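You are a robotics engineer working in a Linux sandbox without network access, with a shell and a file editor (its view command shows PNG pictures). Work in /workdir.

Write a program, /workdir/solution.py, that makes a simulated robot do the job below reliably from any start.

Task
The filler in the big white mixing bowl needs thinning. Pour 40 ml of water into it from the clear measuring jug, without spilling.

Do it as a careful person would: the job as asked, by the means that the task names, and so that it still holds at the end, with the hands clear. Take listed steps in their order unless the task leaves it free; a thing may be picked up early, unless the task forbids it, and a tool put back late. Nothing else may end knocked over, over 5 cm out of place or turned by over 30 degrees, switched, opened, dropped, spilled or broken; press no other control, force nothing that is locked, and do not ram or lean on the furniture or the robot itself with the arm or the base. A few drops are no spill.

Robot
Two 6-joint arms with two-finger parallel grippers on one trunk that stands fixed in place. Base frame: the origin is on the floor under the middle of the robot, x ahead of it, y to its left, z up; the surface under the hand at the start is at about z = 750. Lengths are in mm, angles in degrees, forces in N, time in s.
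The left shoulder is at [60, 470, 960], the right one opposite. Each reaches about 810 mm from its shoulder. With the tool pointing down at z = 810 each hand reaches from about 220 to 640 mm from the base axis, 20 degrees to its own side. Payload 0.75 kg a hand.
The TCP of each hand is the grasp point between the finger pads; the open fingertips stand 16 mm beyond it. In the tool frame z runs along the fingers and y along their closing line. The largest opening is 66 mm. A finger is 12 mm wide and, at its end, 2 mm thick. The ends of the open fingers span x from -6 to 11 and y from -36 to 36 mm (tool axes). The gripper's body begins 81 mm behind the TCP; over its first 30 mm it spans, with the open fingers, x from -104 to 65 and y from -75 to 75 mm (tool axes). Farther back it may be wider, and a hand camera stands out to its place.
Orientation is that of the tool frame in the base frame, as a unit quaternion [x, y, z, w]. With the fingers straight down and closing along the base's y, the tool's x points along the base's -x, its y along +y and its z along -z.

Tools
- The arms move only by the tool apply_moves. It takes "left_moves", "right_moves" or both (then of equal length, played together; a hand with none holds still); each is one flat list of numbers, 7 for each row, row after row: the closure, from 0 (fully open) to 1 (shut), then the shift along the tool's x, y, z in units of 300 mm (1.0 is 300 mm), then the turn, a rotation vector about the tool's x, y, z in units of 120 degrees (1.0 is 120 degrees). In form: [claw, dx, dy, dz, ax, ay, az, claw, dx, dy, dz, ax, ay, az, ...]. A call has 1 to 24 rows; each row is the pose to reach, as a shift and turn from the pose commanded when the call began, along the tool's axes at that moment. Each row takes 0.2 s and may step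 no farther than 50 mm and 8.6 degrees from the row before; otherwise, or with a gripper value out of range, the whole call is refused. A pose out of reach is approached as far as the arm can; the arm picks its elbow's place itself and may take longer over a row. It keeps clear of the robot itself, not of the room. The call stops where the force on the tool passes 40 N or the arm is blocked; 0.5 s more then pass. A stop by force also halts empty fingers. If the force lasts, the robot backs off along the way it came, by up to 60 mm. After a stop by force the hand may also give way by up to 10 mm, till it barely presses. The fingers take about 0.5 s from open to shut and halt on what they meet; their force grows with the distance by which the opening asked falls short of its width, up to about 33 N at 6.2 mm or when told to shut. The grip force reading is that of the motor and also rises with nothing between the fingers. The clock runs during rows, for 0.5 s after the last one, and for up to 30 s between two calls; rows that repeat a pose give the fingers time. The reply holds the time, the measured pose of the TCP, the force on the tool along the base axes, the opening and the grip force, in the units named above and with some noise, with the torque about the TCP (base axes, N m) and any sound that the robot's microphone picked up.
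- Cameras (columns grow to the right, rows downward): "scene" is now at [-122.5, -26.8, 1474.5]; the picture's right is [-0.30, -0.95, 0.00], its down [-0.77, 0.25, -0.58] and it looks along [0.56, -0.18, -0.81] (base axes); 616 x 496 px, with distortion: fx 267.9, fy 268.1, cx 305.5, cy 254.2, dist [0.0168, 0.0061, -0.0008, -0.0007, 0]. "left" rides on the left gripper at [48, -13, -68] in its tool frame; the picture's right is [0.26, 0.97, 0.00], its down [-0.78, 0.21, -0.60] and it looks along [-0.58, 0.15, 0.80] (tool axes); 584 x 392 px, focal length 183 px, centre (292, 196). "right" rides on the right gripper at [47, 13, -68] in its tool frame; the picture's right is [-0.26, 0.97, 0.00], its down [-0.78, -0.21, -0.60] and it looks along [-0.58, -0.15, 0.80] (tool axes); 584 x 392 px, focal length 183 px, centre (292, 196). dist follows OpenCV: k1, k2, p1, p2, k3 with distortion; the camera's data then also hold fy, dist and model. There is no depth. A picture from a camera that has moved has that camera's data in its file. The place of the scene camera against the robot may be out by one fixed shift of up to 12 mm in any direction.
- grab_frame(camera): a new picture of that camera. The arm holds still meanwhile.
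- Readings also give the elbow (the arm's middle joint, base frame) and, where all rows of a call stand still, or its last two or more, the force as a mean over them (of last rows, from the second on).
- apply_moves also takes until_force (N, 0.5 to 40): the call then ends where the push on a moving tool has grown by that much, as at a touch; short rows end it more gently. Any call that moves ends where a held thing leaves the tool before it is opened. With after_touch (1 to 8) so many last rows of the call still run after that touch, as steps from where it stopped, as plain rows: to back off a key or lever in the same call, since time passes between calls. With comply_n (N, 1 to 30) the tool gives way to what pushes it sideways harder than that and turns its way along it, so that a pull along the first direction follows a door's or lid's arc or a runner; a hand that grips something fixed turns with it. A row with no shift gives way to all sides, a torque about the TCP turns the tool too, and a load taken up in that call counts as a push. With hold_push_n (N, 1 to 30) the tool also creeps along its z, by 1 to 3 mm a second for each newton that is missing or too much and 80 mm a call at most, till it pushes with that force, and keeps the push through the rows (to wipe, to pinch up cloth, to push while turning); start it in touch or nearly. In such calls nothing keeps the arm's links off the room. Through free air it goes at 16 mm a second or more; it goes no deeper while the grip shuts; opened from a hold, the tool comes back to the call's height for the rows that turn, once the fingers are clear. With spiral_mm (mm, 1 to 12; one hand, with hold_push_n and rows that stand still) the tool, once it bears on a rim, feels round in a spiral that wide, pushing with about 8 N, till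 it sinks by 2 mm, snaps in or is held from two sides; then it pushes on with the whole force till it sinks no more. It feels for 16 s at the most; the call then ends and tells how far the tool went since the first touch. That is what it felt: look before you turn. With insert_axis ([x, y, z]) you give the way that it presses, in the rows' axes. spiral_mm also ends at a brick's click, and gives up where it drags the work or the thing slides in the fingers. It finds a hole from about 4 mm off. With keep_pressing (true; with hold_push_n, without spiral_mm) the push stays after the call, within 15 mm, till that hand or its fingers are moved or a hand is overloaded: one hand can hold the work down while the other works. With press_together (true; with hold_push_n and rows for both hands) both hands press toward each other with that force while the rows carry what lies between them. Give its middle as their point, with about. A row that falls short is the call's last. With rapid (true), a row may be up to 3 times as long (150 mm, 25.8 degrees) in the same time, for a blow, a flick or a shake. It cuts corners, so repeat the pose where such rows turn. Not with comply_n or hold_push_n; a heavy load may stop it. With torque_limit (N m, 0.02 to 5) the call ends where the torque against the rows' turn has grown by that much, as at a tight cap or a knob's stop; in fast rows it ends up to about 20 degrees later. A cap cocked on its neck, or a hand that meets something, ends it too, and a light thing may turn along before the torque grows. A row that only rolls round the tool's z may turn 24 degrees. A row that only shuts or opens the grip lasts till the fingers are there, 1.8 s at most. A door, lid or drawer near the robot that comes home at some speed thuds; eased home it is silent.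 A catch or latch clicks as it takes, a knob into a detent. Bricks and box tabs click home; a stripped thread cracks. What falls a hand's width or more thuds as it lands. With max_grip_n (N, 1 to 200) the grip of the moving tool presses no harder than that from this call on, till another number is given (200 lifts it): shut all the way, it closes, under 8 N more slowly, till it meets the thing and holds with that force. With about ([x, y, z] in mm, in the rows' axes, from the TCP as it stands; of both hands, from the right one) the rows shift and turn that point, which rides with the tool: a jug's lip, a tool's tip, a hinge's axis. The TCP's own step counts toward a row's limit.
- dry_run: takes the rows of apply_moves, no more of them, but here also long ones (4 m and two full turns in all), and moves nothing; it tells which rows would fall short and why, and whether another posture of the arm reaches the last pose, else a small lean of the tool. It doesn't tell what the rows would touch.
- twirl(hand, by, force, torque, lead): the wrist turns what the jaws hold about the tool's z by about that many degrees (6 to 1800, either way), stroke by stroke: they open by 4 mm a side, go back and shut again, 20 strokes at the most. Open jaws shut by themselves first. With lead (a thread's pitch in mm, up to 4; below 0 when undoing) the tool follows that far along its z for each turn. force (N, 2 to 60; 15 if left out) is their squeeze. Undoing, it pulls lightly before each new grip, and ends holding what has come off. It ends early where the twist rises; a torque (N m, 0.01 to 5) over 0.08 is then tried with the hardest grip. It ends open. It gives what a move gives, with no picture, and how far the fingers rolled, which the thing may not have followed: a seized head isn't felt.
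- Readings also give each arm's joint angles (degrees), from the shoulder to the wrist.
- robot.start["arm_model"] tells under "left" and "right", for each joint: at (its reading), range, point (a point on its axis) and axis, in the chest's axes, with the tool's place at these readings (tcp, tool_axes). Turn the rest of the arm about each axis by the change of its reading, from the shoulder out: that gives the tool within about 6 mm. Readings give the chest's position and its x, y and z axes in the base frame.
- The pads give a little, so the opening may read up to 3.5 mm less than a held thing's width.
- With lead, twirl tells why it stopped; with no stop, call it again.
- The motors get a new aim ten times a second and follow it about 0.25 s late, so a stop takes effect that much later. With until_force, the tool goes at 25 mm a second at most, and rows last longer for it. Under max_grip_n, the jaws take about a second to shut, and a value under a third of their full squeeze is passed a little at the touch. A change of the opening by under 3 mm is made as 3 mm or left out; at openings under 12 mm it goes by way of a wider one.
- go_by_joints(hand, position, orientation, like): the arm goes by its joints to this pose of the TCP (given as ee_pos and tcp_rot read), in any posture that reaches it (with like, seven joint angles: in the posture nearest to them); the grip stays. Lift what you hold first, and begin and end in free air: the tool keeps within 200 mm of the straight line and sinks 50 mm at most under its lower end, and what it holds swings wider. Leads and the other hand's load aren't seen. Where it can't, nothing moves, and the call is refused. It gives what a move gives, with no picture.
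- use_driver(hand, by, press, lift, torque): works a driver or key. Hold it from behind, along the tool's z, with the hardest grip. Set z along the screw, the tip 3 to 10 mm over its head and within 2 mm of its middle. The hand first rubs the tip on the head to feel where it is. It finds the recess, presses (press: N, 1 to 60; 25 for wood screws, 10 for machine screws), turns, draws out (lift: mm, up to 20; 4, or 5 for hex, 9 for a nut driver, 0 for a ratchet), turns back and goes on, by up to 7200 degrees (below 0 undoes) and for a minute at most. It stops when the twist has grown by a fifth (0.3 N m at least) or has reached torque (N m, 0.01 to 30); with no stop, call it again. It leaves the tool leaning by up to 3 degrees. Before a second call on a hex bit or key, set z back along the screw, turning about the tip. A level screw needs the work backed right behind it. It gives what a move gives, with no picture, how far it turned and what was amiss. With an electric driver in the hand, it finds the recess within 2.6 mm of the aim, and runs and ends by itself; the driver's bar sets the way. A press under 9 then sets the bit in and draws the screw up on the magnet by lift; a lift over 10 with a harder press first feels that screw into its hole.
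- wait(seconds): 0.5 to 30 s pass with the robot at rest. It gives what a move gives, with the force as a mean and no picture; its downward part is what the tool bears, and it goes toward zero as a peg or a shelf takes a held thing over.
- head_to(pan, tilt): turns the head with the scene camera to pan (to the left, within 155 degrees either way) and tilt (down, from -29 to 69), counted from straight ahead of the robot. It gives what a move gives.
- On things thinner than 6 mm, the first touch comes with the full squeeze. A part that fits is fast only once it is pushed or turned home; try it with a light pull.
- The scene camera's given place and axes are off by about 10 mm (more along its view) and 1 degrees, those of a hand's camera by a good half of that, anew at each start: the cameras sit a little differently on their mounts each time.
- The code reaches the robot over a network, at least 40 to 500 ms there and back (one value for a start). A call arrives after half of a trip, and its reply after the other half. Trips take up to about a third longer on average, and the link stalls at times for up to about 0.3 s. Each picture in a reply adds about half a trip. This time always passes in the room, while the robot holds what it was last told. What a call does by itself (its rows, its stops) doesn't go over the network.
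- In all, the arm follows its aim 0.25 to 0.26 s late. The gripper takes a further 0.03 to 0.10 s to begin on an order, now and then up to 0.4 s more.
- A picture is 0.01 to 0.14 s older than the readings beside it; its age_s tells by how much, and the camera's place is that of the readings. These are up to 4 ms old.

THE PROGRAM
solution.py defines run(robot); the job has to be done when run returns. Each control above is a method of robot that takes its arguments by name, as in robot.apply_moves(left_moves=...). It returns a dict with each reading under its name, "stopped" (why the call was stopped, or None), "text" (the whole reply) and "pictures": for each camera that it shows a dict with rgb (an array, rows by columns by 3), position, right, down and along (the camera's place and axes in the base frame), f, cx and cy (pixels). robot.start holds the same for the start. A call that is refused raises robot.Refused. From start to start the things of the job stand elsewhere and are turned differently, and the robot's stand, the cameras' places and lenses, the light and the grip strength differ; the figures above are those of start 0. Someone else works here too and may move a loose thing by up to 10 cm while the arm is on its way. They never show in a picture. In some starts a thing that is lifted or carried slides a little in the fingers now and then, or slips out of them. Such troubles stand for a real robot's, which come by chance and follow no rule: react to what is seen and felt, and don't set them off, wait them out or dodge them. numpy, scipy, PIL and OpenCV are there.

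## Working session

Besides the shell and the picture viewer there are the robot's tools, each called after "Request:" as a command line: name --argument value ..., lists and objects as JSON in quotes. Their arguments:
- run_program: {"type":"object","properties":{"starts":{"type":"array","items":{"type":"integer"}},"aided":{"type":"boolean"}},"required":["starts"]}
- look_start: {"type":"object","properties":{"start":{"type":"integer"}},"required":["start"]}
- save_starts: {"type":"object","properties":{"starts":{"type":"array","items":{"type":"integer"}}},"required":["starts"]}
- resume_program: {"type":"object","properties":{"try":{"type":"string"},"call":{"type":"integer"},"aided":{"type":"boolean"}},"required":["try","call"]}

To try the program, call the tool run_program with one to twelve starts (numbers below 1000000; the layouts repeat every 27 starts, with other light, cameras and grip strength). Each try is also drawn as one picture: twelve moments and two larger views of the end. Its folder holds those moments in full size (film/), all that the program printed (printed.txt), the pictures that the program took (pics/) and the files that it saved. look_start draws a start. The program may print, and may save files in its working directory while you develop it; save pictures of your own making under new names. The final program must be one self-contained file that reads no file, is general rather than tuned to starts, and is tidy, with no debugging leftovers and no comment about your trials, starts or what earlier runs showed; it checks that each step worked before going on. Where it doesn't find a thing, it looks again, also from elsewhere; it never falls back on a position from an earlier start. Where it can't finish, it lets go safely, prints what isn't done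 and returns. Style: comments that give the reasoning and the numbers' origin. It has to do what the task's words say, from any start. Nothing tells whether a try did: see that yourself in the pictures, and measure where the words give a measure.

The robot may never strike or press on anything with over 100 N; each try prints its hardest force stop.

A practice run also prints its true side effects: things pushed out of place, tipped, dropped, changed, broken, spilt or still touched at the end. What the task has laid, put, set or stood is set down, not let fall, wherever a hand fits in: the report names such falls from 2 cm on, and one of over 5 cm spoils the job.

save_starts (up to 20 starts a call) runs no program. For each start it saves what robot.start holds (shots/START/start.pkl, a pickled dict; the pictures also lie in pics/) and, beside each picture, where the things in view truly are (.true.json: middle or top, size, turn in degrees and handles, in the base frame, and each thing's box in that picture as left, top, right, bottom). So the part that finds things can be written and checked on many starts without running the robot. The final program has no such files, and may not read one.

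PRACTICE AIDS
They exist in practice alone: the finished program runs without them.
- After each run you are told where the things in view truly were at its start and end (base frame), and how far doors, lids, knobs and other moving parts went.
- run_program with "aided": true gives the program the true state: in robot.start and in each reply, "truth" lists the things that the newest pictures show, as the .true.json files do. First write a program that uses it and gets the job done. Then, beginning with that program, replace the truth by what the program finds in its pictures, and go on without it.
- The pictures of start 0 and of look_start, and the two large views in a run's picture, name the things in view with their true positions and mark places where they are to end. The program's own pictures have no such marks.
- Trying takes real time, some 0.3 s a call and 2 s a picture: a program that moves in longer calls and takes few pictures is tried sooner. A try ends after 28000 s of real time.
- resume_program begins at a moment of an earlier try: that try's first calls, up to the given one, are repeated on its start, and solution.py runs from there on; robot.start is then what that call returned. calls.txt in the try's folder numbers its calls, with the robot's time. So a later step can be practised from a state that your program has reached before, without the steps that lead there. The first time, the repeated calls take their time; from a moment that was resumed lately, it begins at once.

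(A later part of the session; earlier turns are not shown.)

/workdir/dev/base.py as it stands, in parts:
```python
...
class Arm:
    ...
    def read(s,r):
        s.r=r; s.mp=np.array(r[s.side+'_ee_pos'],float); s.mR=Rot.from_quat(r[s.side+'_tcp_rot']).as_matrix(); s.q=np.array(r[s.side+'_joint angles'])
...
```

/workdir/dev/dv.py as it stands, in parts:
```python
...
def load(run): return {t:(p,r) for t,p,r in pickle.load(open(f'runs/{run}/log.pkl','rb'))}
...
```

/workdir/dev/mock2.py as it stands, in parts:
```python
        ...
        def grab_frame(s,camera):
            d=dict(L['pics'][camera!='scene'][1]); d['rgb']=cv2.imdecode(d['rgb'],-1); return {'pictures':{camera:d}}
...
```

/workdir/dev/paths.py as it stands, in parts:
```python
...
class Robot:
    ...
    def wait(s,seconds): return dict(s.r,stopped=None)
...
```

```bash
cd /workdir && cat dev/debug.py dev/x11.py dev/an.py; ls runs | tail -20
```

```text
import pickle, sys, traceback, time
T0 = time.time(); LIMIT = 1700
np.set_printoptions(precision=1, suppress=True, linewidth=200)
LOG = {"pics": [], "calls": [], "fits": [], "notes": [], "real": []}
class Spy:
    def __init__(s, robot): s.robot = robot; s.start = robot.start; s.Refused = robot.Refused; s.last = robot.start
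    def __getattr__(s, name):
        def call(**kw):
            if time.time() - T0 > LIMIT: raise RuntimeError('practice time limit')
            t0 = time.time(); r = getattr(s.robot, name)(**kw); LOG['real'].append(time.time() - t0)
            if name == "grab_frame":
                c = kw["camera"]; d = dict(r["pictures"][c]); d["rgb"] = cv2.imencode(".png", d["rgb"])[1]
                LOG["pics"].append((c, d, dict(s.last, truth=r.get("truth"), call=len(LOG["calls"]))))
            else:
                s.last = {k: v for k, v in r.items() if k not in ("pictures", "truth")}
            LOG["calls"].append((name, sys._getframe(1).f_code.co_name, {k: v for k, v in r.items() if k not in ("pictures", "truth")}))
            return r
        return call
_init = Fit.__init__
def _fit(s, picture, model, *a, **k):
    _init(s, picture, model, *a, **k)
    d = dict(kind=type(model).__name__, where=sys._getframe(1).f_code.co_name, pic=len(LOG["pics"]) - 1, eye=picture.eye.copy(), cam=picture.axes.copy(), state=s.state, spread=s.spread, merit=s.merit, parts=s.parts,
             model={k: v for k, v in vars(model).items() if k != "picture"})
    LOG["fits"].append(d)
Fit.__init__ = _fit
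def note(*a): LOG["notes"].append((len(LOG["calls"]), len(LOG["pics"]), a))
def logged(f):
    def run(robot):
        try: f(Spy(robot))
        except Exception: print([(f.name, f.lineno) for f in traceback.extract_tb(sys.exc_info()[2])][1:], repr(sys.exc_info()[1])[:150])
        finally: pickle.dump(LOG, open("log.pkl", "wb"))
    return run

def true_tilt():
    j = [t for t in LOG["pics"][-1][2]["truth"] or [] if "jug" in t["name"]]
    return j[0].get("tilt", 0) if j else np.nan
def touched(self, height):
    self.picture("right"); note("touch", height)
def after(self, water, excess, peak, leads):
    note("dip", water, excess, peak, leads, self.right.opening, self.tilt()); self.dips += 1
    NOISY and print("dip", round(excess, 2), "peak", round(peak, 1), np.round(leads, 1), self.right.opening)
_take, _gauge, _stand = Job.take, Job.gauge, Job.plan_stand
def take(self, side, kind):
    _take(self, side, kind); NOISY and print("take", kind.pitch, self.right.opening, end=" "); note("grip", side, self.right.opening, *self.grip, self.home, kind)
def gauge(self):
    water = _gauge(self); note("level", water, self.level); NOISY and print("water", water and round(water, 1), "at", round(self.left.time)); return water
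def plan_stand(self, side):
    stand = _stand(self, side); note("stand", *stand); return stand
def do(self):
    water = self.measure(); self.dips = 0
    plan = [37, self.dice.uniform(3, 10), self.dice.uniform(25, 38)]
    for _ in range(4):
        excess = excess_for(plan[self.dips] / water)
        self.handle(1, FLAT, self.lift, lambda: self.pour(water, excess)); water = self.measure()
        if self.dips == 3: return
for f in (touched, after, take, gauge, plan_stand, do): setattr(Job, f.__name__, f)
NOISY = True
def experiment(robot):
    job = Job(robot); job.dice = np.random.default_rng(int(robot.start["pictures"]["scene"]["rgb"].sum() % 100000))
    job.do(); job.finish()
run = logged(experiment)
exec(open('dev/dv.py').read())
exec(open('dev/job.py').read())
np.set_printoptions(precision=1)
def getlog(run):
    L=pickle.load(open(f'runs/{run}/log.pkl','rb')); return L
def pdata(L,k):
    d=dict(L['pics'][k][1]); d['rgb']=cv2.imdecode(d['rgb'],-1); return d
def fitpic(L,f):
    pic=Picture(pdata(L,f['pic']),gap=3 if L['pics'][f['pic']][0]=='scene' else 5); pic.eye,pic.axes=f['eye'],f['cam']
    m=object.__new__(globals()[f['kind']]); vars(m).update(f['model']); m.picture=pic; return pic,m
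def vol(h): return np.pi*((47.84+10.03*h/145)**3-(47.84+10.03*3.67/145)**3)/(3*10.03/145)/1000
def inhand(L):
    for k,(c,d,i) in enumerate(L['pics']):
        j=truth(i)
        if j and i['right_gripper_width']<20:
            P,R=tool(i); print(k,c[0],round(i['time']),(R.T@(np.array(j['centre'])-P)).round(),j.get('tilt'),j['yaw'],j['foot_top_z'][0],i['right_gripper_width'],end=' | ' if k%2 else '\n')
    print()
def fits(L,where=None):
    for n,f in enumerate(L['fits']):
        if where and f['where'] not in where: continue
        print(n,f['pic'],f['where'],L['pics'][f['pic']][0][0],f['kind'],(f['state']-f['model']['expected']),f['state'][6:].round(2).tolist() if f['kind']=='Jug' else '',round(f['merit']))
def calls(L,a,b,side='right'):
    for n,(name,w,r) in list(enumerate(L['calls']))[a:b]:
        if name!='grab_frame': print(n+1,name[:5],round(r['time']),np.array(r[side+'_ee_pos']),np.array(r[side+'_joint angles'])[[0,1,3,4,5,6]].round(),np.array(r[side+'_wrist_force']).round(),r[side+'_gripper_width'],(r['stopped'] or '')[:50])
def overlay(L,ns,n=4,size=440,**k):
    show([draw(*fitpic(L,L['fits'][i]),L['fits'][i]['state'],size=size,text=str(i),flip=L['pics'][L['fits'][i]['pic']][0]!='scene',**k) for i in ns],n=n)
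def raw(L,ks,n=3):
    show([cv2.putText(cv2.cvtColor(pdata(L,k)['rgb'],cv2.COLOR_RGB2BGR)[::-1,::-1].copy(),str(k),(5,20),0,.7,(0,255,255),2) for k in ks],n=n)
041_start405
041_start406
041_start407
041_start409
042_start400
042_start401
042_start402
042_start403
042_start405
042_start406
042_start407
042_start410
043_start400
043_start401
043_start402
043_start403
043_start405
043_start407
043_start410
043_start413
```

Request:
run_program --starts '[400,401,402,404,405,408,414,416]' --aided true

```text
start 400: the program crashed; ended at 396 s after 196 calls; force stops 0; side effects: water jug tipped; spilled 147 ml or g; something was spilt; picture: runs/044_start400/film.png
truly, at the start (base frame, mm): measuring jug middle [392.0, -81.0, 822.0], turned 94.0 degrees; plastic mixing bowl middle [675.0, -94.0, 790.0], turned -90.0 degrees; tub lid middle [557.0, 133.0, 755.0], turned -90.0 degrees
truly, at the end (base frame, mm): measuring jug middle [286.0, -116.0, 798.0], turned 180.0 degrees; plastic mixing bowl middle [675.0, -94.0, 791.0], turned -90.0 degrees; tub lid middle [557.0, 133.0, 755.0], turned -90.0 degrees; plastic spoon middle [650.0, 109.0, 758.0], turned -72.0 degrees
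take 18 2.7 water 202.3 at 113
take 8 2.7 dip 6.8 peak 9.6 [-0.6 -1.2 -1.  -1. ] 1.6
water 158.6 at 246
take 8 2.3 Starting over, since the jug slipped out of the fingers.
[('experiment', 1034), ('do', 1028), ('measure', 713), ('locate', 662)] Trouble('the bowl and the standing jug were not found')
Traceback (most recent call last):
  File "solution.py", line 1005, in run
    finally: pickle.dump(LOG, open("log.pkl", "wb"))
             ~~~~~~~~~~~^^^^^^^^^^^^^^^^^^^^^^^^^^^^
_pickle.PicklingError: Can't pickle <class '<run_path>.Hold'>: import of module '<run_path>' failed

start 401: the program crashed; ended at 61 s after 32 calls; force stops 0; side effects: water jug tipped; spilled 203 ml or g; something was spilt; picture: runs/044_start401/film.png
truly, at the start (base frame, mm): measuring jug middle [395.0, -144.0, 822.0], turned -94.0 degrees; plastic mixing bowl middle [675.0, -94.0, 790.0], turned -90.0 degrees; tub lid middle [557.0, 133.0, 755.0], turned -90.0 degrees; plastic spoon middle [650.0, 109.0, 758.0], turned -72.0 degrees
truly, at the end (base frame, mm): measuring jug middle [95.0, -518.0, 48.0], turned -81.0 degrees; plastic mixing bowl middle [675.0, -94.0, 791.0], turned -90.0 degrees
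take 18 3.2 Starting over, since the jug slipped out of the fingers.
[('experiment', 1034), ('do', 1024), ('measure', 713), ('locate', 660), ('survey', 617), ('park', 549), ('go', 517), ('glide', 512), ('play', 494), ('call', 983)] RuntimeError('practice time limit')
Traceback (most recent call last):
  File "solution.py", line 1005, in run
    finally: pickle.dump(LOG, open("log.pkl", "wb"))
             ~~~~~~~~~~~^^^^^^^^^^^^^^^^^^^^^^^^^^^^
_pickle.PicklingError: Can't pickle <class '<run_path>.Hold'>: import of module '<run_path>' failed

start 402: the program crashed; ended at 423 s after 223 calls; force stops 0; side effects: none; picture: runs/044_start402/film.png
truly, at the start (base frame, mm): measuring jug middle [373.0, -95.0, 822.0], turned 93.0 degrees; plastic mixing bowl middle [675.0, -194.0, 790.0], turned -90.0 degrees; tub lid middle [557.0, 33.0, 755.0], turned -90.0 degrees
truly, at the end (base frame, mm): measuring jug middle [374.0, -117.0, 822.0], turned -142.0 degrees; plastic mixing bowl middle [675.0, -194.0, 791.0], turned -90.0 degrees; wooden tray middle [575.0, 525.0, 781.0], turned -90.0 degrees
take 18 2.6 water 230.6 at 100
take 8 2.4 dip 6.43 peak 9.3 [0.7 0.7 0.6 0.7] 1.7
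water 195.0 at 206
take 8 1.9 dip 3.92 peak 6.7 [0.6 0.5 0.5 0.7] 1.4
water 178.6 at 310
take 8 1.9 dip 6.11 peak 9.2 [0.5 0.4 0.6 0.5] 1.2
water 147.1 at 418
Traceback (most recent call last):
  File "solution.py", line 1005, in run
    finally: pickle.dump(LOG, open("log.pkl", "wb"))
             ~~~~~~~~~~~^^^^^^^^^^^^^^^^^^^^^^^^^^^^
_pickle.PicklingError: Can't pickle <class '<run_path>.Hold'>: import of module '<run_path>' failed

start 404: the program crashed; ended at 439 s after 228 calls; force stops 0; side effects: none; picture: runs/044_start404/film.png
truly, at the start (base frame, mm): measuring jug middle [304.0, 39.0, 822.0], turned -82.0 degrees; plastic mixing bowl middle [625.0, -94.0, 790.0], turned -90.0 degrees; tub lid middle [507.0, 133.0, 755.0], turned -90.0 degrees; plastic spoon middle [600.0, 109.0, 758.0], turned -72.0 degrees; plastic drop sheet middle [646.0, 38.0, 752.0], its own corners [[421.0, 388.0, 764.0], [432.0, -309.0, 756.0], [857.0, -302.0, 751.0], [809.0, 383.0, 757.0]], 100% lying open
truly, at the end (base frame, mm): measuring jug middle [329.0, 36.0, 822.0], turned -135.0 degrees; plastic mixing bowl middle [625.0, -94.0, 791.0], turned -90.0 degrees; wooden tray middle [525.0, 625.0, 781.0], turned -90.0 degrees; tub lid middle [507.0, 133.0, 755.0], turned -90.0 degrees
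take 18 3.5 water 210.3 at 103
take 8 2.5 dip 6.68 peak 9.3 [2.7 2.5 2.5 2.4] 2.2
water 169.3 at 213
take 8 2.6 dip 4.04 peak 7.0 [2.4 2.3 2.3 2.4] 1.8
water 154.7 at 322
take 8 2.6 dip 7.05 peak 9.8 [2.7 2.9 2.7 3. ] 1.0
water 118.5 at 434
Traceback (most recent call last):
  File "solution.py", line 1005, in run
    finally: pickle.dump(LOG, open("log.pkl", "wb"))
             ~~~~~~~~~~~^^^^^^^^^^^^^^^^^^^^^^^^^^^^
_pickle.PicklingError: Can't pickle <class '<run_path>.Hold'>: import of module '<run_path>' failed

start 405: the program crashed; ended at 521 s after 285 calls; force stops 0; side effects: water jug tipped; water jug is still touched; picture: runs/044_start405/film.png
truly, at the start (base frame, mm): measuring jug middle [326.0, -51.0, 822.0], turned 95.0 degrees; plastic mixing bowl middle [625.0, -94.0, 790.0], turned -90.0 degrees; tub lid middle [507.0, 133.0, 755.0], turned -90.0 degrees; plastic spoon middle [600.0, 109.0, 758.0], turned -72.0 degrees
truly, at the end (base frame, mm): measuring jug middle [531.0, -46.0, 996.0], turned 147.0 degrees; plastic mixing bowl middle [625.0, -94.0, 791.0], turned -90.0 degrees; plastic spoon middle [600.0, 109.0, 758.0], turned -72.0 degrees; tub lid middle [507.0, 133.0, 755.0], turned -90.0 degrees; plastic drop sheet middle [646.0, 38.0, 752.0], its own corners [[421.0, 388.0, 764.0], [432.0, -309.0, 756.0], [857.0, -302.0, 751.0], [809.0, 383.0, 757.0]], 100% lying open; filler tub middle [732.0, 87.0, 786.0], turned -76.0 degrees; wooden tray middle [525.0, 625.0, 781.0], turned -90.0 degrees
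take 18 2.7 take 28 10.1 take 18 2.7 water 240.0 at 251
take 8 2.3 dip 6.32 peak 8.9 [-1.3 -2.1 -2.2 -2. ] 1.9
water 192.1 at 359
take 8 2.3 dip 3.86 peak 7.0 [-1.7 -2.7 -2.1 -2.2] 0.9
water 164.1 at 468
take 8 2.5 dip 7.57 peak 11.4 [-2.  -1.8 -2.1 -2.1] 2.1
[('experiment', 1034), ('do', 1028), ('handle', 741), ('put_away', 855), ('put_down', 829), ('go', 517), ('glide', 512), ('play', 494), ('call', 983)] RuntimeError('practice time limit')
Traceback (most recent call last):
  File "solution.py", line 1005, in run
    finally: pickle.dump(LOG, open("log.pkl", "wb"))
             ~~~~~~~~~~~^^^^^^^^^^^^^^^^^^^^^^^^^^^^
_pickle.PicklingError: Can't pickle <class '<run_path>.Hold'>: import of module '<run_path>' failed

start 408: the program crashed; ended at 573 s after 254 calls; force stops 0; side effects: none; picture: runs/044_start408/film.png
truly, at the start (base frame, mm): measuring jug middle [322.0, -59.0, 822.0], turned -70.0 degrees; plastic mixing bowl middle [625.0, -144.0, 790.0], turned -90.0 degrees; tub lid middle [507.0, 83.0, 755.0], turned -90.0 degrees; plastic spoon middle [600.0, 59.0, 758.0], turned -72.0 degrees; plastic drop sheet middle [646.0, -12.0, 752.0], its own corners [[421.0, 338.0, 764.0], [432.0, -359.0, 756.0], [857.0, -352.0, 751.0], [809.0, 333.0, 757.0]], 100% lying open
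truly, at the end (base frame, mm): measuring jug middle [338.0, -49.0, 822.0], turned -144.0 degrees; plastic mixing bowl middle [625.0, -144.0, 791.0], turned -90.0 degrees; wooden tray middle [525.0, 575.0, 781.0], turned -90.0 degrees
take 28 8.5 take 18 3.0 water 187.5 at 171
take 8 1.8 dip 7.03 peak 9.6 [-0.6 -0.4 -0.4 -0.2] 1.6
water 153.2 at 301
take 8 2.5 dip 3.17 peak 6.3 [-0.7 -1.  -0.5 -0.6] 2.3
water 150.5 at 432
take 8 2.1 dip 7.16 peak 9.9 [-0.6 -0.5 -0.5 -0.2] 1.6
water 118.9 at 568
Traceback (most recent call last):
  File "solution.py", line 1005, in run
    finally: pickle.dump(LOG, open("log.pkl", "wb"))
             ~~~~~~~~~~~^^^^^^^^^^^^^^^^^^^^^^^^^^^^
_pickle.PicklingError: Can't pickle <class '<run_path>.Hold'>: import of module '<run_path>' failed

start 414: the program crashed; ended at 565 s after 306 calls; force stops 0; side effects: none; picture: runs/044_start414/film.png
truly, at the start (base frame, mm): measuring jug middle [322.0, -71.0, 822.0], turned -69.0 degrees; plastic mixing bowl middle [625.0, -144.0, 790.0], turned -90.0 degrees; tub lid middle [507.0, 83.0, 755.0], turned -90.0 degrees; plastic spoon middle [600.0, 59.0, 758.0], turned -72.0 degrees; plastic drop sheet middle [646.0, -12.0, 752.0], its own corners [[421.0, 338.0, 764.0], [432.0, -359.0, 756.0], [857.0, -352.0, 751.0], [809.0, 333.0, 757.0]], 100% lying open
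truly, at the end (base frame, mm): measuring jug middle [352.0, -86.0, 822.0], turned -144.0 degrees; plastic mixing bowl middle [625.0, -144.0, 791.0], turned -90.0 degrees; wooden tray middle [525.0, 575.0, 781.0], turned -90.0 degrees
take 28 8.7 take 18 2.9 water 248.4 at 141
take 8 2.1 dip 6.24 peak 9.1 [-1.5 -1.3 -1.1 -1. ] 1.6
water 213.0 at 250
take 8 2.3 dip 3.91 peak 7.6 [-1.5 -1.2 -0.9 -1.2] 1.8
take 18 3.6 take 18 3.6 water 197.9 at 457
take 8 2.3 dip 6.06 peak 9.3 [-1.4 -1.3 -1.4 -1.2] 1.7
water 169.0 at 559
Traceback (most recent call last):
  File "solution.py", line 1005, in run
    finally: pickle.dump(LOG, open("log.pkl", "wb"))
             ~~~~~~~~~~~^^^^^^^^^^^^^^^^^^^^^^^^^^^^
_pickle.PicklingError: Can't pickle <class '<run_path>.Hold'>: import of module '<run_path>' failed

start 416: the program crashed; ended at 160 s after 81 calls; force stops 0; side effects: spoon tipped; water jug tipped; spilled 242 ml or g; something was spilt; picture: runs/044_start416/film.png
truly, at the start (base frame, mm): measuring jug middle [369.0, 0.0, 822.0], turned -176.0 degrees; plastic mixing bowl middle [675.0, -94.0, 790.0], turned -90.0 degrees; tub lid middle [557.0, 133.0, 755.0], turned -90.0 degrees; plastic spoon middle [650.0, 109.0, 758.0], turned -72.0 degrees
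truly, at the end (base frame, mm): measuring jug middle [358.0, 43.0, 798.0], turned 122.0 degrees; plastic mixing bowl middle [675.0, -94.0, 791.0], turned -90.0 degrees
take 18 3.5 water 254.5 at 103
take 8 1.5 Starting over, since the jug slipped out of the fingers.
[('experiment', 1034), ('do', 1028), ('measure', 713), ('locate', 660), ('survey', 619), ('call', 983)] RuntimeError('practice time limit')
Traceback (most recent call last):
  File "solution.py", line 1005, in run
    finally: pickle.dump(LOG, open("log.pkl", "wb"))
             ~~~~~~~~~~~^^^^^^^^^^^^^^^^^^^^^^^^^^^^
_pickle.PicklingError: Can't pickle <class '<run_path>.Hold'>: import of module '<run_path>' failed
```

```bash
cd /workdir; ls runs/044_start401 runs/044_start401/film; sed -n 14,34p runs/044_start401/calls.txt | cut -c1-260
```

```text
runs/044_start401:
calls.txt
film
film.png
log.pkl
pics
printed.txt
solution.py

runs/044_start401/film:
00_0s.png
01_5s.png
02_7s.png
03_12s.png
04_19s.png
05_27s.png
06_32s.png
07_39s.png
08_44s.png
09_50s.png
10_58s.png
11_61s.png
14 28.7 s apply_moves
15 29.9 s apply_moves
16 31.9 s apply_moves
17 33.5 s apply_moves
18 35.1 s apply_moves
19 36.7 s apply_moves
20 38.5 s apply_moves
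21 41.7 s apply_moves
22 43.8 s apply_moves
23 45.2 s apply_moves
24 46.6 s apply_moves
25 48.5 s apply_moves
26 50.4 s apply_moves
27 54.8 s apply_moves
28 54.9 s grab_frame
29 57.8 s apply_moves
30 57.9 s grab_frame
31 60.7 s apply_moves
32 60.8 s grab_frame
```

View /workdir/runs/044_start401/film.png

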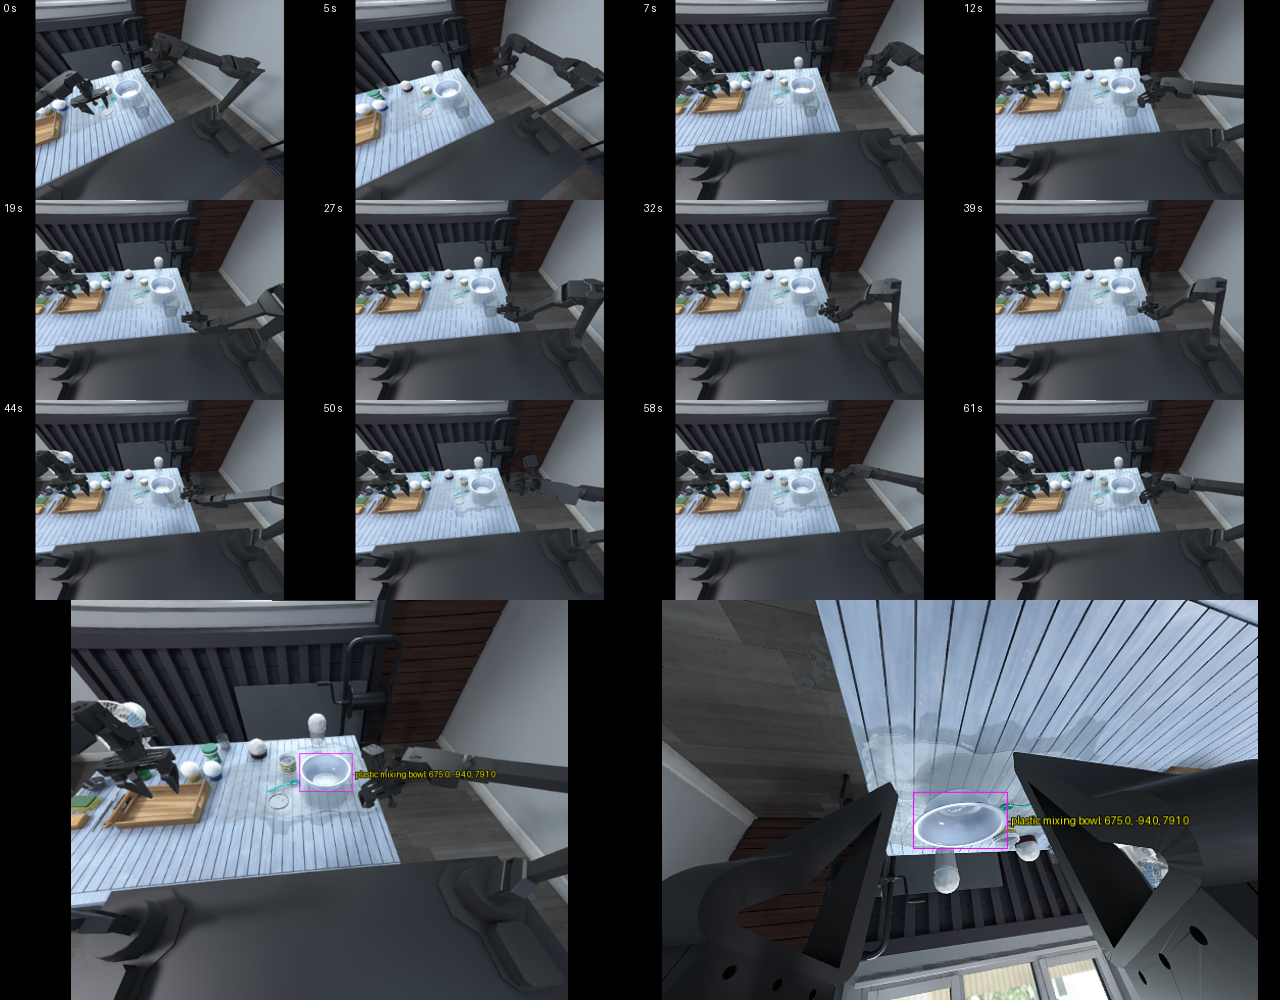

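View /workdir/runs/044_start416/film.png

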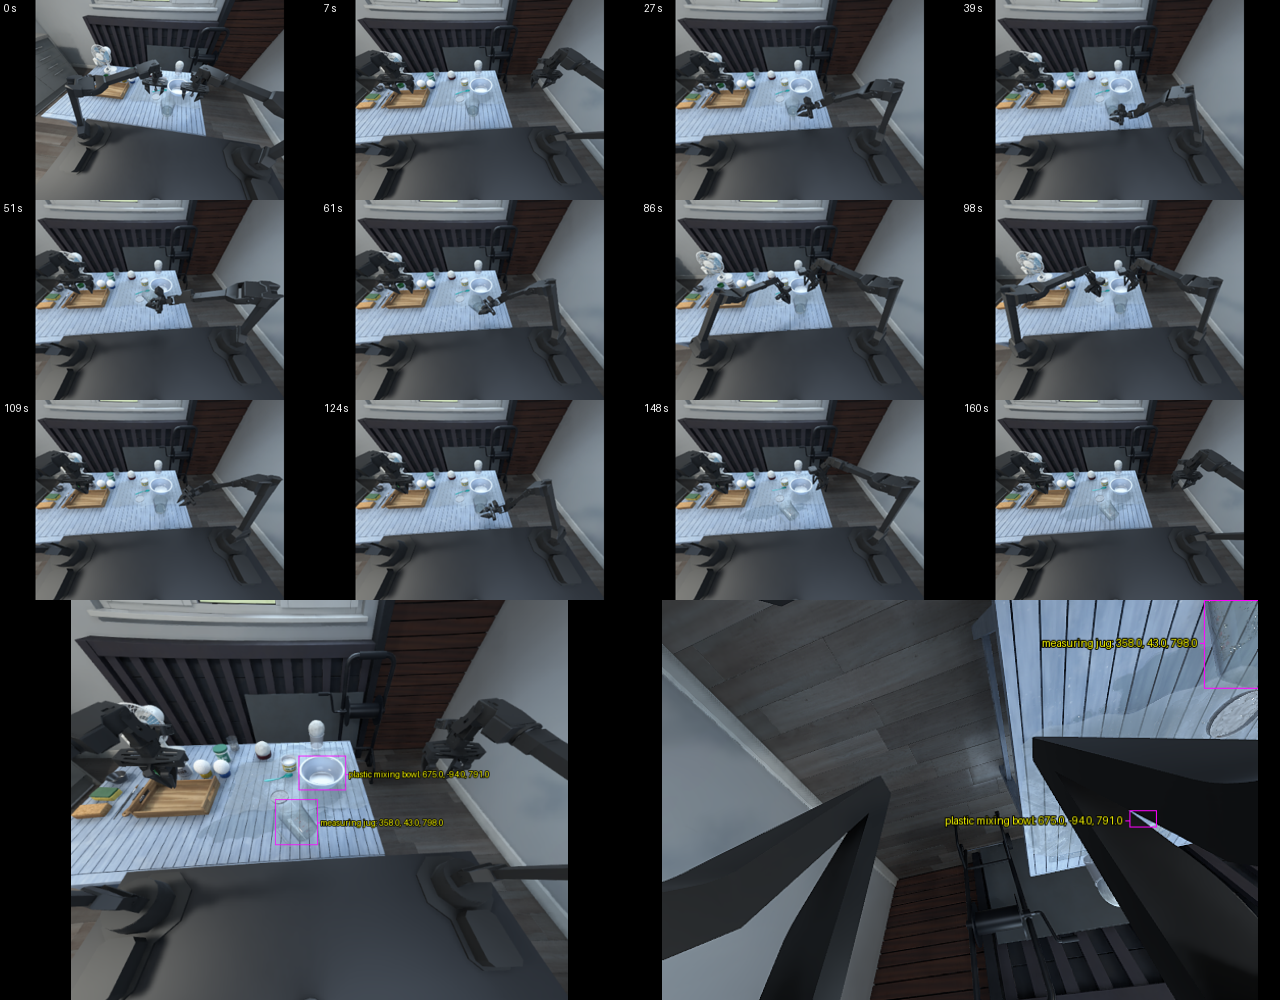

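```bash
cd /workdir && ls -la runs/044_*/log.pkl; cat > dev/recover.py <<'E'
import pickle,sys,glob
for f in glob.glob('runs/044_*/log.pkl'):
    u=pickle._Unpickler(open(f,'rb'))
    try: u.load()
    except Exception as e: pass
    lists=[v for v in u.memo.values() if isinstance(v,list) and v]
    L={'pics':[],'calls':[],'fits':[],'notes':[]}
    # batches not yet appended sit on the stacks
    pool=[]
    for s in u.metastack+[u.stack]: pool+=list(s)
    def walk(items):
        for v in items:
            if isinstance(v,tuple) and len(v)==3 and isinstance(v[0],str) and isinstance(v[2],dict):
                yield v
    allt=list(walk(u.memo.values()))
    L['pics']=[t for t in allt if t[0] in('left','right','scene')]
    L['calls']=[t for t in allt if t[0] not in('left','right','scene')]
    L['fits']=[v for v in u.memo.values() if isinstance(v,dict) and 'merit' in v and 'model' in v]
    print(f,{k:len(v) for k,v in L.items()})
    pickle.dump(L,open(f.replace('log.pkl','rec.pkl'),'wb'))
E
python3 dev/recover.py
```

```text
-rw-r--r-- 1 agent agent 19620628 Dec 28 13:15 runs/044_start400/log.pkl
-rw-r--r-- 1 agent agent  2474635 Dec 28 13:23 runs/044_start401/log.pkl
-rw-r--r-- 1 agent agent 20384387 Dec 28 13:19 runs/044_start402/log.pkl
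-rw-r--r-- 1 agent agent 19529120 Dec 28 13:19 runs/044_start404/log.pkl
-rw-r--r-- 1 agent agent 23128681 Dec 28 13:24 runs/044_start405/log.pkl
-rw-r--r-- 1 agent agent 20747877 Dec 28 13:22 runs/044_start408/log.pkl
-rw-r--r-- 1 agent agent 25129254 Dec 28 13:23 runs/044_start414/log.pkl
-rw-r--r-- 1 agent agent  5628835 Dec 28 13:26 runs/044_start416/log.pkl
runs/044_start400/log.pkl {'pics': 55, 'calls': 196, 'fits': 37, 'notes': 0}
runs/044_start401/log.pkl {'pics': 6, 'calls': 0, 'fits': 0, 'notes': 0}
runs/044_start408/log.pkl {'pics': 65, 'calls': 254, 'fits': 29, 'notes': 0}
runs/044_start402/log.pkl {'pics': 58, 'calls': 223, 'fits': 48, 'notes': 0}
runs/044_start405/log.pkl {'pics': 75, 'calls': 285, 'fits': 51, 'notes': 0}
runs/044_start414/log.pkl {'pics': 73, 'calls': 306, 'fits': 59, 'notes': 0}
runs/044_start416/log.pkl {'pics': 18, 'calls': 81, 'fits': 18, 'notes': 0}
runs/044_start404/log.pkl {'pics': 57, 'calls': 228, 'fits': 41, 'notes': 0}
```

View /workdir/runs/044_start401/film/08_44s.png

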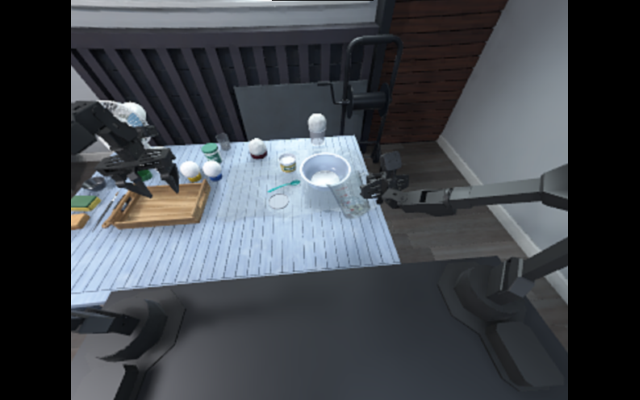

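```bash
cd /workdir && cat > dev/a3.py <<'E'
exec(open('dev/an.py').read())
for run in ('044_start400','044_start416'):
    L=pickle.load(open(f'runs/{run}/rec.pkl','rb'))
    print(run)
    last=None
    for n,(name,w,r) in enumerate(L['calls']):
        if name=='grab_frame': continue
        if r['right_gripper_width']<17: print(n+1,name[:5],round(r['time'],1),np.array(r['right_ee_pos']),np.array(r['right_wrist_force']).round(),r['right_gripper_width'],r['right_grasp_force'],(r['stopped'] or '')[:60], r.get('sound') or '')
    k=[n for n,c in enumerate(L['calls']) if c[2].get('stopped')]
    print(L['calls'][k[-1]][2]['text'][-500:] if k else '')
E
python3 dev/a3.py | cut -c1-200
```

```text
044_start400
19 apply 41.6 [401.3  -5.2 834.2] [-2. -6.  4.] 15.2 0.1  
20 apply 43.4 [412.7  -8.9 828.1] [ -7. -17.   6.] 15.2 0.1  
21 apply 44.5 [413.5  -6.9 828. ] [ -7. -18.   6.] 15.2 0.1  
22 apply 46.3 [414.3  -6.4 827.8] [-3. -9.  6.] 2.7 19.4  
23 apply 48.8 [413.7  -8.1 834.5] [ 4.  8. -4.] 2.7 18.9  
24 apply 52.0 [414.6  -5.3 976.8] [  1.   0. -12.] 2.7 19.2  
25 apply 56.2 [ 440.9   53.4 1105.3] [  2.   5. -10.] 2.7 19.1  
26 apply 60.5 [ 310.4 -110.6 1002.6] [ 5.  5. -2.] 2.3 16.9  
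27 apply 63.1 [ 308.1 -112.1  903.8] [3. 1. 3.] 2.3 20.3  
28 apply 64.9 [ 307.8 -112.   872.1] [-2. -2.  2.] 2.3 19.6  
29 apply 66.8 [ 305.  -113.7  847.6] [ 4.  4. -9.] 2.3 19.0 stopped in row 6 (right hand): the force on the tool changed 
30 apply 68.5 [ 305.  -113.2  844.2] [ 1.  0. -1.] 2.3 19.1 stopped in row 5 (right hand): the force on the tool changed 
31 apply 70.0 [ 305.4 -113.1  843.8] [-1. -2. -1.] 2.3 20.1 stopped in row 3 (right hand): the force on the tool changed 
33 apply 72.0 [ 306.2 -113.7  843. ] [ 0. -1. -1.] 16.4 0.4  
34 apply 73.5 [ 313.4 -125.9  842.6] [ 4.  4. -6.] 16.4 0.0  
68 apply 140.9 [ 314.7 -103.5  837.7] [-4. -2.  4.] 15.2 0.6  
69 apply 142.6 [309.8 -91.5 836.5] [-7. -6.  7.] 14.8 0.0  
70 apply 143.8 [309.3 -90.1 833.9] [-9. -6.  8.] 14.8 0.1  
71 apply 145.6 [308.9 -88.2 834.4] [-2. -2.  6.] 3.9 19.6  
72 apply 147.1 [309.2 -88.5 833.6] [-1. -1.  3.] 16.0 0.1  
73 apply 148.5 [307.1 -84.9 833.2] [-7. -7.  6.] 16.0 0.1  
74 apply 150.8 [307.  -83.5 833.4] [-6. -3.  8.] 3.1 19.7  
75 apply 152.8 [307.4 -83.2 833. ] [-4. -2.  6.] 16.0 0.1  
76 apply 154.2 [306.5 -79.6 832. ] [-8. -9.  8.] 16.0 0.0  
77 apply 156.1 [306.8 -79.1 831.9] [-6. -7.  8.] 2.7 20.4  
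78 apply 158.3 [305.9 -79.5 843. ] [ 10.   7. -15.] 2.7 19.8  
79 apply 161.5 [307.2 -78.4 990.5] [  0.  -0. -14.] 2.7 19.8  
80 apply 165.7 [ 581.4  -38.2 1137.6] [-17. -12.  -5.] 2.0 19.2  
81 apply 167.9 [ 570.1  -33.5 1127.8] [-2.  0. -9.] 2.0 19.2  
82 apply 169.8 [ 565.3  -36.7 1147.8] [19. 10. -4.] 2.0 19.7  
85 apply 174.3 [ 571.   -20.9 1078. ] [0. 0. 2.] 2.0 19.4  
87 apply 177.8 [ 563.9  -17.  1075.2] [-6. -3. -1.] 1.6 19.9  
89 apply 180.8 [ 559.   -14.2 1074.7] [-5. -4. -1.] 1.6 19.5  
91 apply 185.9 [ 563.   -15.9 1073.5] [1. 0. 0.] 1.6 19.1  
92 apply 189.2 [ 581.8  -38.9 1136. ] [ 2.  0. -9.] 1.6 18.2  
93 apply 193.8 [ 302.8 -112.6 1014.2] [14.  8. -8.] 1.2 17.7  
94 apply 196.4 [ 298.5 -114.8  924.3] [4. 1. 2.] 1.2 17.3  
95 apply 198.2 [ 301.5 -113.2  907.3] [-10.  -7.   2.] 1.2 17.1  
96 apply 199.9 [ 300.3 -113.7  878. ] [-11.  -7.   4.] 1.2 17.2  
97 apply 202.8 [ 302.9 -112.4  841. ] [ 6.  2. -4.] 1.2 17.4 stopped in row 11 (right hand): the force on the tool change 
98 apply 204.1 [ 303.4 -111.9  841.3] [-3. -1.  0.] 1.2 19.3 stopped in row 3 (right hand): the force on the tool changed 
100 apply 206.2 [ 303.6 -112.7  841.1] [-3. -1.  1.] 16.0 0.0  
101 apply 207.8 [ 311.3 -125.   840.3] [ 6.  5. -6.] 16.0 0.5  
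132 apply 270.3 [ 318.  -109.7  838.4] [-1. -1.  4.] 15.2 0.6  
133 apply 272.1 [313.7 -97.6 836.7] [-9. -7.  7.] 14.8 0.0  
134 apply 273.2 [313.3 -96.7 834.4] [-8. -7.  8.] 14.8 0.0  
135 apply 275.3 [312.3 -95.  834.5] [-9. -6.  7.] 2.3 20.5  
136 apply 277.5 [311.8 -95.2 848.9] [ 11.   6. -15.] 2.3 19.4  
137 apply 280.4 [311.7 -95.1 954.9] [-0. -1.  0.] 4.3 19.9 stopped in row 9 (right hand): the held thing left the tool; 
ce: [-0.2, -0.8, 0.4]
right_torque: [0.22, 0.38, 0.01]
right_gripper_width: 4.3
right_grasp_force: 19.9
right_joint angles: [30.6, 23.7, 0.0, 114.9, 91.6, 76.7, -134.4]
right_elbow: [211.0, -381.1, 1211.1]
right joints allow a turn about the tool's z of: [310.0, -40.0]
chest position: [0.2, 0.1, 960.0]
chest axes: [[1.0, 0.0, 0.0], [0.0, 1.0, 0.0], [0.0, 0.0, 1.0]]
head pan, tilt: [-4.1, 50.1]
stopped in row 9 (right hand): the held thing left the tool; the commanded pose is now the measured one
044_start416
19 apply 40.7 [287.8  20.4 846.8] [0. 0. 3.] 15.1 0.1  
20 apply 42.1 [289.5  32.3 842. ] [ -5. -10.   7.] 15.1 0.1  
21 apply 43.2 [290.5  34.3 843.2] [ -6. -10.   7.] 15.1 0.0  
22 apply 45.4 [291.7  34.6 843.4] [-6. -8.  8.] 3.5 20.1  
23 apply 47.3 [290.4  33.5 850.8] [  8.   9. -16.] 2.9 18.3  
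24 apply 50.8 [289.3  34.5 991.3] [  2.   1. -15.] 3.8 18.8  
25 apply 53.6 [ 301.6  -57.1 1017.2] [-10.  -6.  -2.] 3.8 19.1  
26 apply 56.1 [302.8 -56.2 917.1] [2. 0. 1.] 3.8 19.7  
27 apply 57.8 [302.2 -56.1 886.1] [-4. -4.  1.] 3.8 20.1  
28 apply 59.7 [301.3 -56.9 864.3] [-1. -2. -2.] 3.4 17.8 stopped in row 6 (right hand): the force on the tool changed 
29 apply 61.1 [302.5 -56.  863.2] [ 2. -0.  0.] 3.4 17.0 stopped in row 3 (right hand): the force on the tool changed 
31 apply 62.9 [303.  -55.9 863.4] [-2. -2.  1.] 16.2 0.2  
32 apply 64.3 [311.7 -67.2 863.1] [ 7.  5. -5.] 16.2 0.0  
63 apply 126.8 [310.4 -69.3 841.1] [-7. -5.  5.] 15.3 0.1  
64 apply 128.4 [308.4 -55.8 841.9] [-7. -7.  8.] 15.3 0.0  
65 apply 129.5 [309.2 -55.2 839.5] [-7. -8.  8.] 15.3 0.0  
66 apply 131.9 [310.5 -54.5 839.8] [-5. -4.  6.] 1.5 20.2  
67 apply 133.8 [309.2 -55.3 851.4] [  9.   6. -17.] 1.3 18.8  
68 apply 136.2 [308.6 -55.7 927.5] [ 2.  0. -1.] 1.1 19.2 stopped in row 6 (right hand): the held thing left the tool; 
69 apply 137.9 [308.2 -56.1 925.9] [ 0.  0. -0.] 16.2 5.1  
70 apply 139.4 [310.4 -70.3 919.8] [ 6.  6. -1.] 16.2 4.2  
5, 0.1, -0.8]
right_torque: [0.39, 0.45, 0.07]
right_gripper_width: 1.1
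right_grasp_force: 19.2
right_joint angles: [38.1, 26.1, 0.0, 119.8, 110.9, 67.3, -146.3]
right_elbow: [206.1, -355.2, 1203.0]
right joints allow a turn about the tool's z of: [320.0, -20.0]
chest position: [0.1, 0.1, 959.9]
chest axes: [[1.0, 0.0, -0.0001], [0.0, 1.0, 0.0], [0.0001, 0.0, 1.0]]
head pan, tilt: [-4.1, 49.9]
stopped in row 6 (right hand): the held thing left the tool; the commanded pose is now the measured one
```

```bash
cd /workdir && cat > dev/a4.py <<'E'
import pickle,glob,os,numpy as np,collections
rows=collections.defaultdict(list)
for d in sorted(glob.glob('runs/0*_start*')):
    f=d+'/rec.pkl' if os.path.exists(d+'/rec.pkl') else d+'/log.pkl'
    if not os.path.exists(f): continue
    try: L=pickle.load(open(f,'rb'))
    except Exception as e: continue
    C=[c[-1] for c in L.get('calls',[]) if isinstance(c[-1],dict) and 'right_gripper_width' in c[-1]]
    lifts=0;drops=[];up=False;force=0;z0=None
    for i,r in enumerate(C):
        held=r['right_grasp_force']>10 and r['right_gripper_width']<14
        if held and z0 is None: z0=r['right_ee_pos'][2]; o0=r['right_gripper_width']; force=r['right_grasp_force']
        if held and not up and r['right_ee_pos'][2]>z0+50: up=True; lifts+=1
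        if 'left the tool' in (r.get('stopped') or ''): drops.append((lifts,round(r['right_ee_pos'][2]-z0) if z0 else None,o0,r['right_gripper_width']))
        if not held: z0=None; up=False
    if lifts or drops: rows[d[5:8]].append(f"{d[14:]}:{lifts}@{force:.0f}"+(f" DROP{drops}" if drops else ''))
for k,v in rows.items(): print(k,' '.join(v))
E
python3 dev/a4.py; grep -l "max_grip_n" runs/0*/solution.py | cut -c6-8 | sort -u | tr '\n' ' '
```

```text
040 044 Traceback (most recent call last):
  File "/workdir/dev/a4.py", line 8, in <module>
    C=[c[-1] for c in L.get('calls',[]) if isinstance(c[-1],dict) and 'right_gripper_width' in c[-1]]
                      ^^^^^
AttributeError: 'list' object has no attribute 'get'
```

```bash
cd /workdir && sed -i "s/    C=\[c/    if not isinstance(L,dict): continue\n    C=[c/" dev/a4.py && python3 dev/a4.py
```

```text
012 1:1@33 DROP[(1, -18, 9.8, 0.0)] 2:1@33
014 1:3@33 DROP[(3, 94, 6.6, 0.0)] 2:3@33 DROP[(3, 83, 5.7, 0.0)]
015 1:1@33 DROP[(1, 197, 9.4, 0.0)] 13:1@33 DROP[(1, 138, 9.6, 0.0)] 2:0@26 DROP[(0, 0, 0.0, 0.0)] 22:1@28 5:1@32 8:1@20 DROP[(1, 113, 9.9, 0.0)]
016 1:1@33 2:1@33 8:1@20
017 1:1@33 DROP[(1, 134, 8.4, 0.0)] 17:1@33 2:1@33 5:1@32
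018 13:3@33 21:1@33 35:3@33 4:3@30
019 110:2@26 112:2@25 116:1@26 119:4@33 121:1@22 122:1@23 123:1@33 125:1@26 127:1@22 134:2@29
023 119:1@33
024 119:1@33
025 119:1@33
026 119:1@33
027 216:4@33 DROP[(3, 137, 9.5, 0.0)] 220:2@21 227:4@33 231:4@30 237:3@34 239:3@20 242:3@33
028 119:1@33 13:1@33 134:1@29 216:1@33 227:1@33 242:1@33
029 134:4@29 216:4@33 227:4@33 242:4@33 303:1@21 307:4@33 314:2@33 4:4@30
031 134:3@29 216:3@34 227:3@33 242:3@33 303:3@21 307:3@33 314:3@33 4:2@30
039 400:4@34 401:4@31 402:4@26 403:4@22 404:4@33 405:4@32 406:4@25 407:4@33
044 400:3@20 DROP[(3, 120, 2.3, 4.3)] 402:4@26 404:4@20 405:5@20 408:4@18 414:6@25 416:2@20 DROP[(2, 88, 1.5, 1.1)]
```

```bash
cd /workdir && cp solution.py dev/sol_044.py && cat > solution.py <<'E'
import numpy as np, cv2
def run(robot):
    s=robot.start
    print(s['right_gripper_width'], s['right_grasp_force'], s['right_ee_pos'], s['stopped'])
    for k in range(2):
        for c in ('right','scene'):
            r=robot.grab_frame(camera=c)
            cv2.imwrite(f'look{k}_{c}.png', r['pictures'][c]['rgb'][...,::-1])
            print(c,[(t['centre'],t.get('tilt'),t.get('yaw'),t.get('foot_top_z')) for t in r['truth'] if 'jug' in t['name']])
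        r=robot.wait(seconds=2); print(r['right_gripper_width'], r['right_grasp_force'])
E
```

```text
(no output)
```

Request:
resume_program --try "044_start401" --call 22 --aided true

```text
start 401: the program ran to its end; ended at 50 s after 6 calls; force stops 0; side effects: water jug tipped; water jug is still touched; picture: runs/045_start401/film.png
truly, at the start (base frame, mm): measuring jug middle [395.0, -144.0, 822.0], turned -94.0 degrees; plastic mixing bowl middle [675.0, -94.0, 790.0], turned -90.0 degrees; tub lid middle [557.0, 133.0, 755.0], turned -90.0 degrees; plastic spoon middle [650.0, 109.0, 758.0], turned -72.0 degrees
truly, at the end (base frame, mm): measuring jug middle [423.0, -168.0, 920.0], turned -113.0 degrees; plastic mixing bowl middle [675.0, -94.0, 790.0], turned -90.0 degrees; plastic drop sheet middle [696.0, 38.0, 752.0], its own corners [[471.0, 388.0, 764.0], [482.0, -309.0, 756.0], [907.0, -302.0, 751.0], [859.0, 383.0, 757.0]], 100% lying open; tub lid middle [557.0, 133.0, 755.0], turned -90.0 degrees
18.8 6.5 [432.9, -220.3, 999.8] None
right [([423.0, -172.0, 919.0], 42, -112.0, [794.0, 1043.0])]
scene [([431.0, -170.0, 920.0], 38, -117.0, [798.0, 1042.0])]
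17.2 7.1
right [([423.0, -168.0, 921.0], 42, -113.0, [796.0, 1045.0])]
scene [([423.0, -168.0, 921.0], 42, -113.0, [796.0, 1045.0])]
17.2 6.7
```

Request:
resume_program --try "044_start416" --call 68 --aided true

```text
start 416: the program ran to its end; ended at 143 s after 6 calls; force stops 0; side effects: water jug is still touched; picture: runs/046_start416/film.png
truly, at the start (base frame, mm): measuring jug middle [369.0, 0.0, 822.0], turned -176.0 degrees; plastic mixing bowl middle [675.0, -94.0, 790.0], turned -90.0 degrees; tub lid middle [557.0, 133.0, 755.0], turned -90.0 degrees; plastic spoon middle [650.0, 109.0, 758.0], turned -72.0 degrees
truly, at the end (base frame, mm): measuring jug middle [388.0, -79.0, 893.0], turned -167.0 degrees; plastic mixing bowl middle [675.0, -94.0, 790.0], turned -90.0 degrees; tub lid middle [557.0, 133.0, 755.0], turned -90.0 degrees; plastic spoon middle [650.0, 109.0, 758.0], turned -72.0 degrees; plastic drop sheet middle [696.0, 38.0, 752.0], its own corners [[471.0, 388.0, 764.0], [482.0, -309.0, 756.0], [907.0, -302.0, 751.0], [859.0, 383.0, 757.0]], 100% lying open
1.1 19.4 [308.6, -55.6, 927.6] stopped in row 6 (right hand): the held thing left the tool; the commanded pose is now the measured one
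right [([389.0, -78.0, 894.0], 12, -167.0, [802.0, 987.0])]
scene [([389.0, -78.0, 894.0], 12, -167.0, [802.0, 986.0])]
1.1 19.1
right [([388.0, -78.0, 894.0], 12, -167.0, [801.0, 986.0])]
scene [([388.0, -78.0, 894.0], 12, -167.0, [801.0, 986.0])]
1.1 19.2
```

```bash
cd /workdir && python3 -c "
import cv2,numpy as np
a=[cv2.imread(f'runs/{r}/look1_right.png')[::-1,::-1] for r in ('045_start401','046_start416')]
b=[cv2.resize(cv2.imread(f'runs/{r}/look1_scene.png')[150:346,230:522],(584,392),interpolation=cv2.INTER_CUBIC) for r in ('045_start401','046_start416')]
cv2.imwrite('dev/m.png',np.vstack([np.hstack(a),np.hstack(b)]))"; cat runs/045_start401/calls.txt | tail -12
```

```text
17 33.5 s apply_moves
18 35.1 s apply_moves
19 36.7 s apply_moves
20 38.5 s apply_moves
21 41.7 s apply_moves
22 43.8 s apply_moves
23 43.9 s grab_frame
24 44.0 s grab_frame
25 46.7 s wait
26 46.8 s grab_frame
27 47.0 s grab_frame
28 49.6 s wait
```

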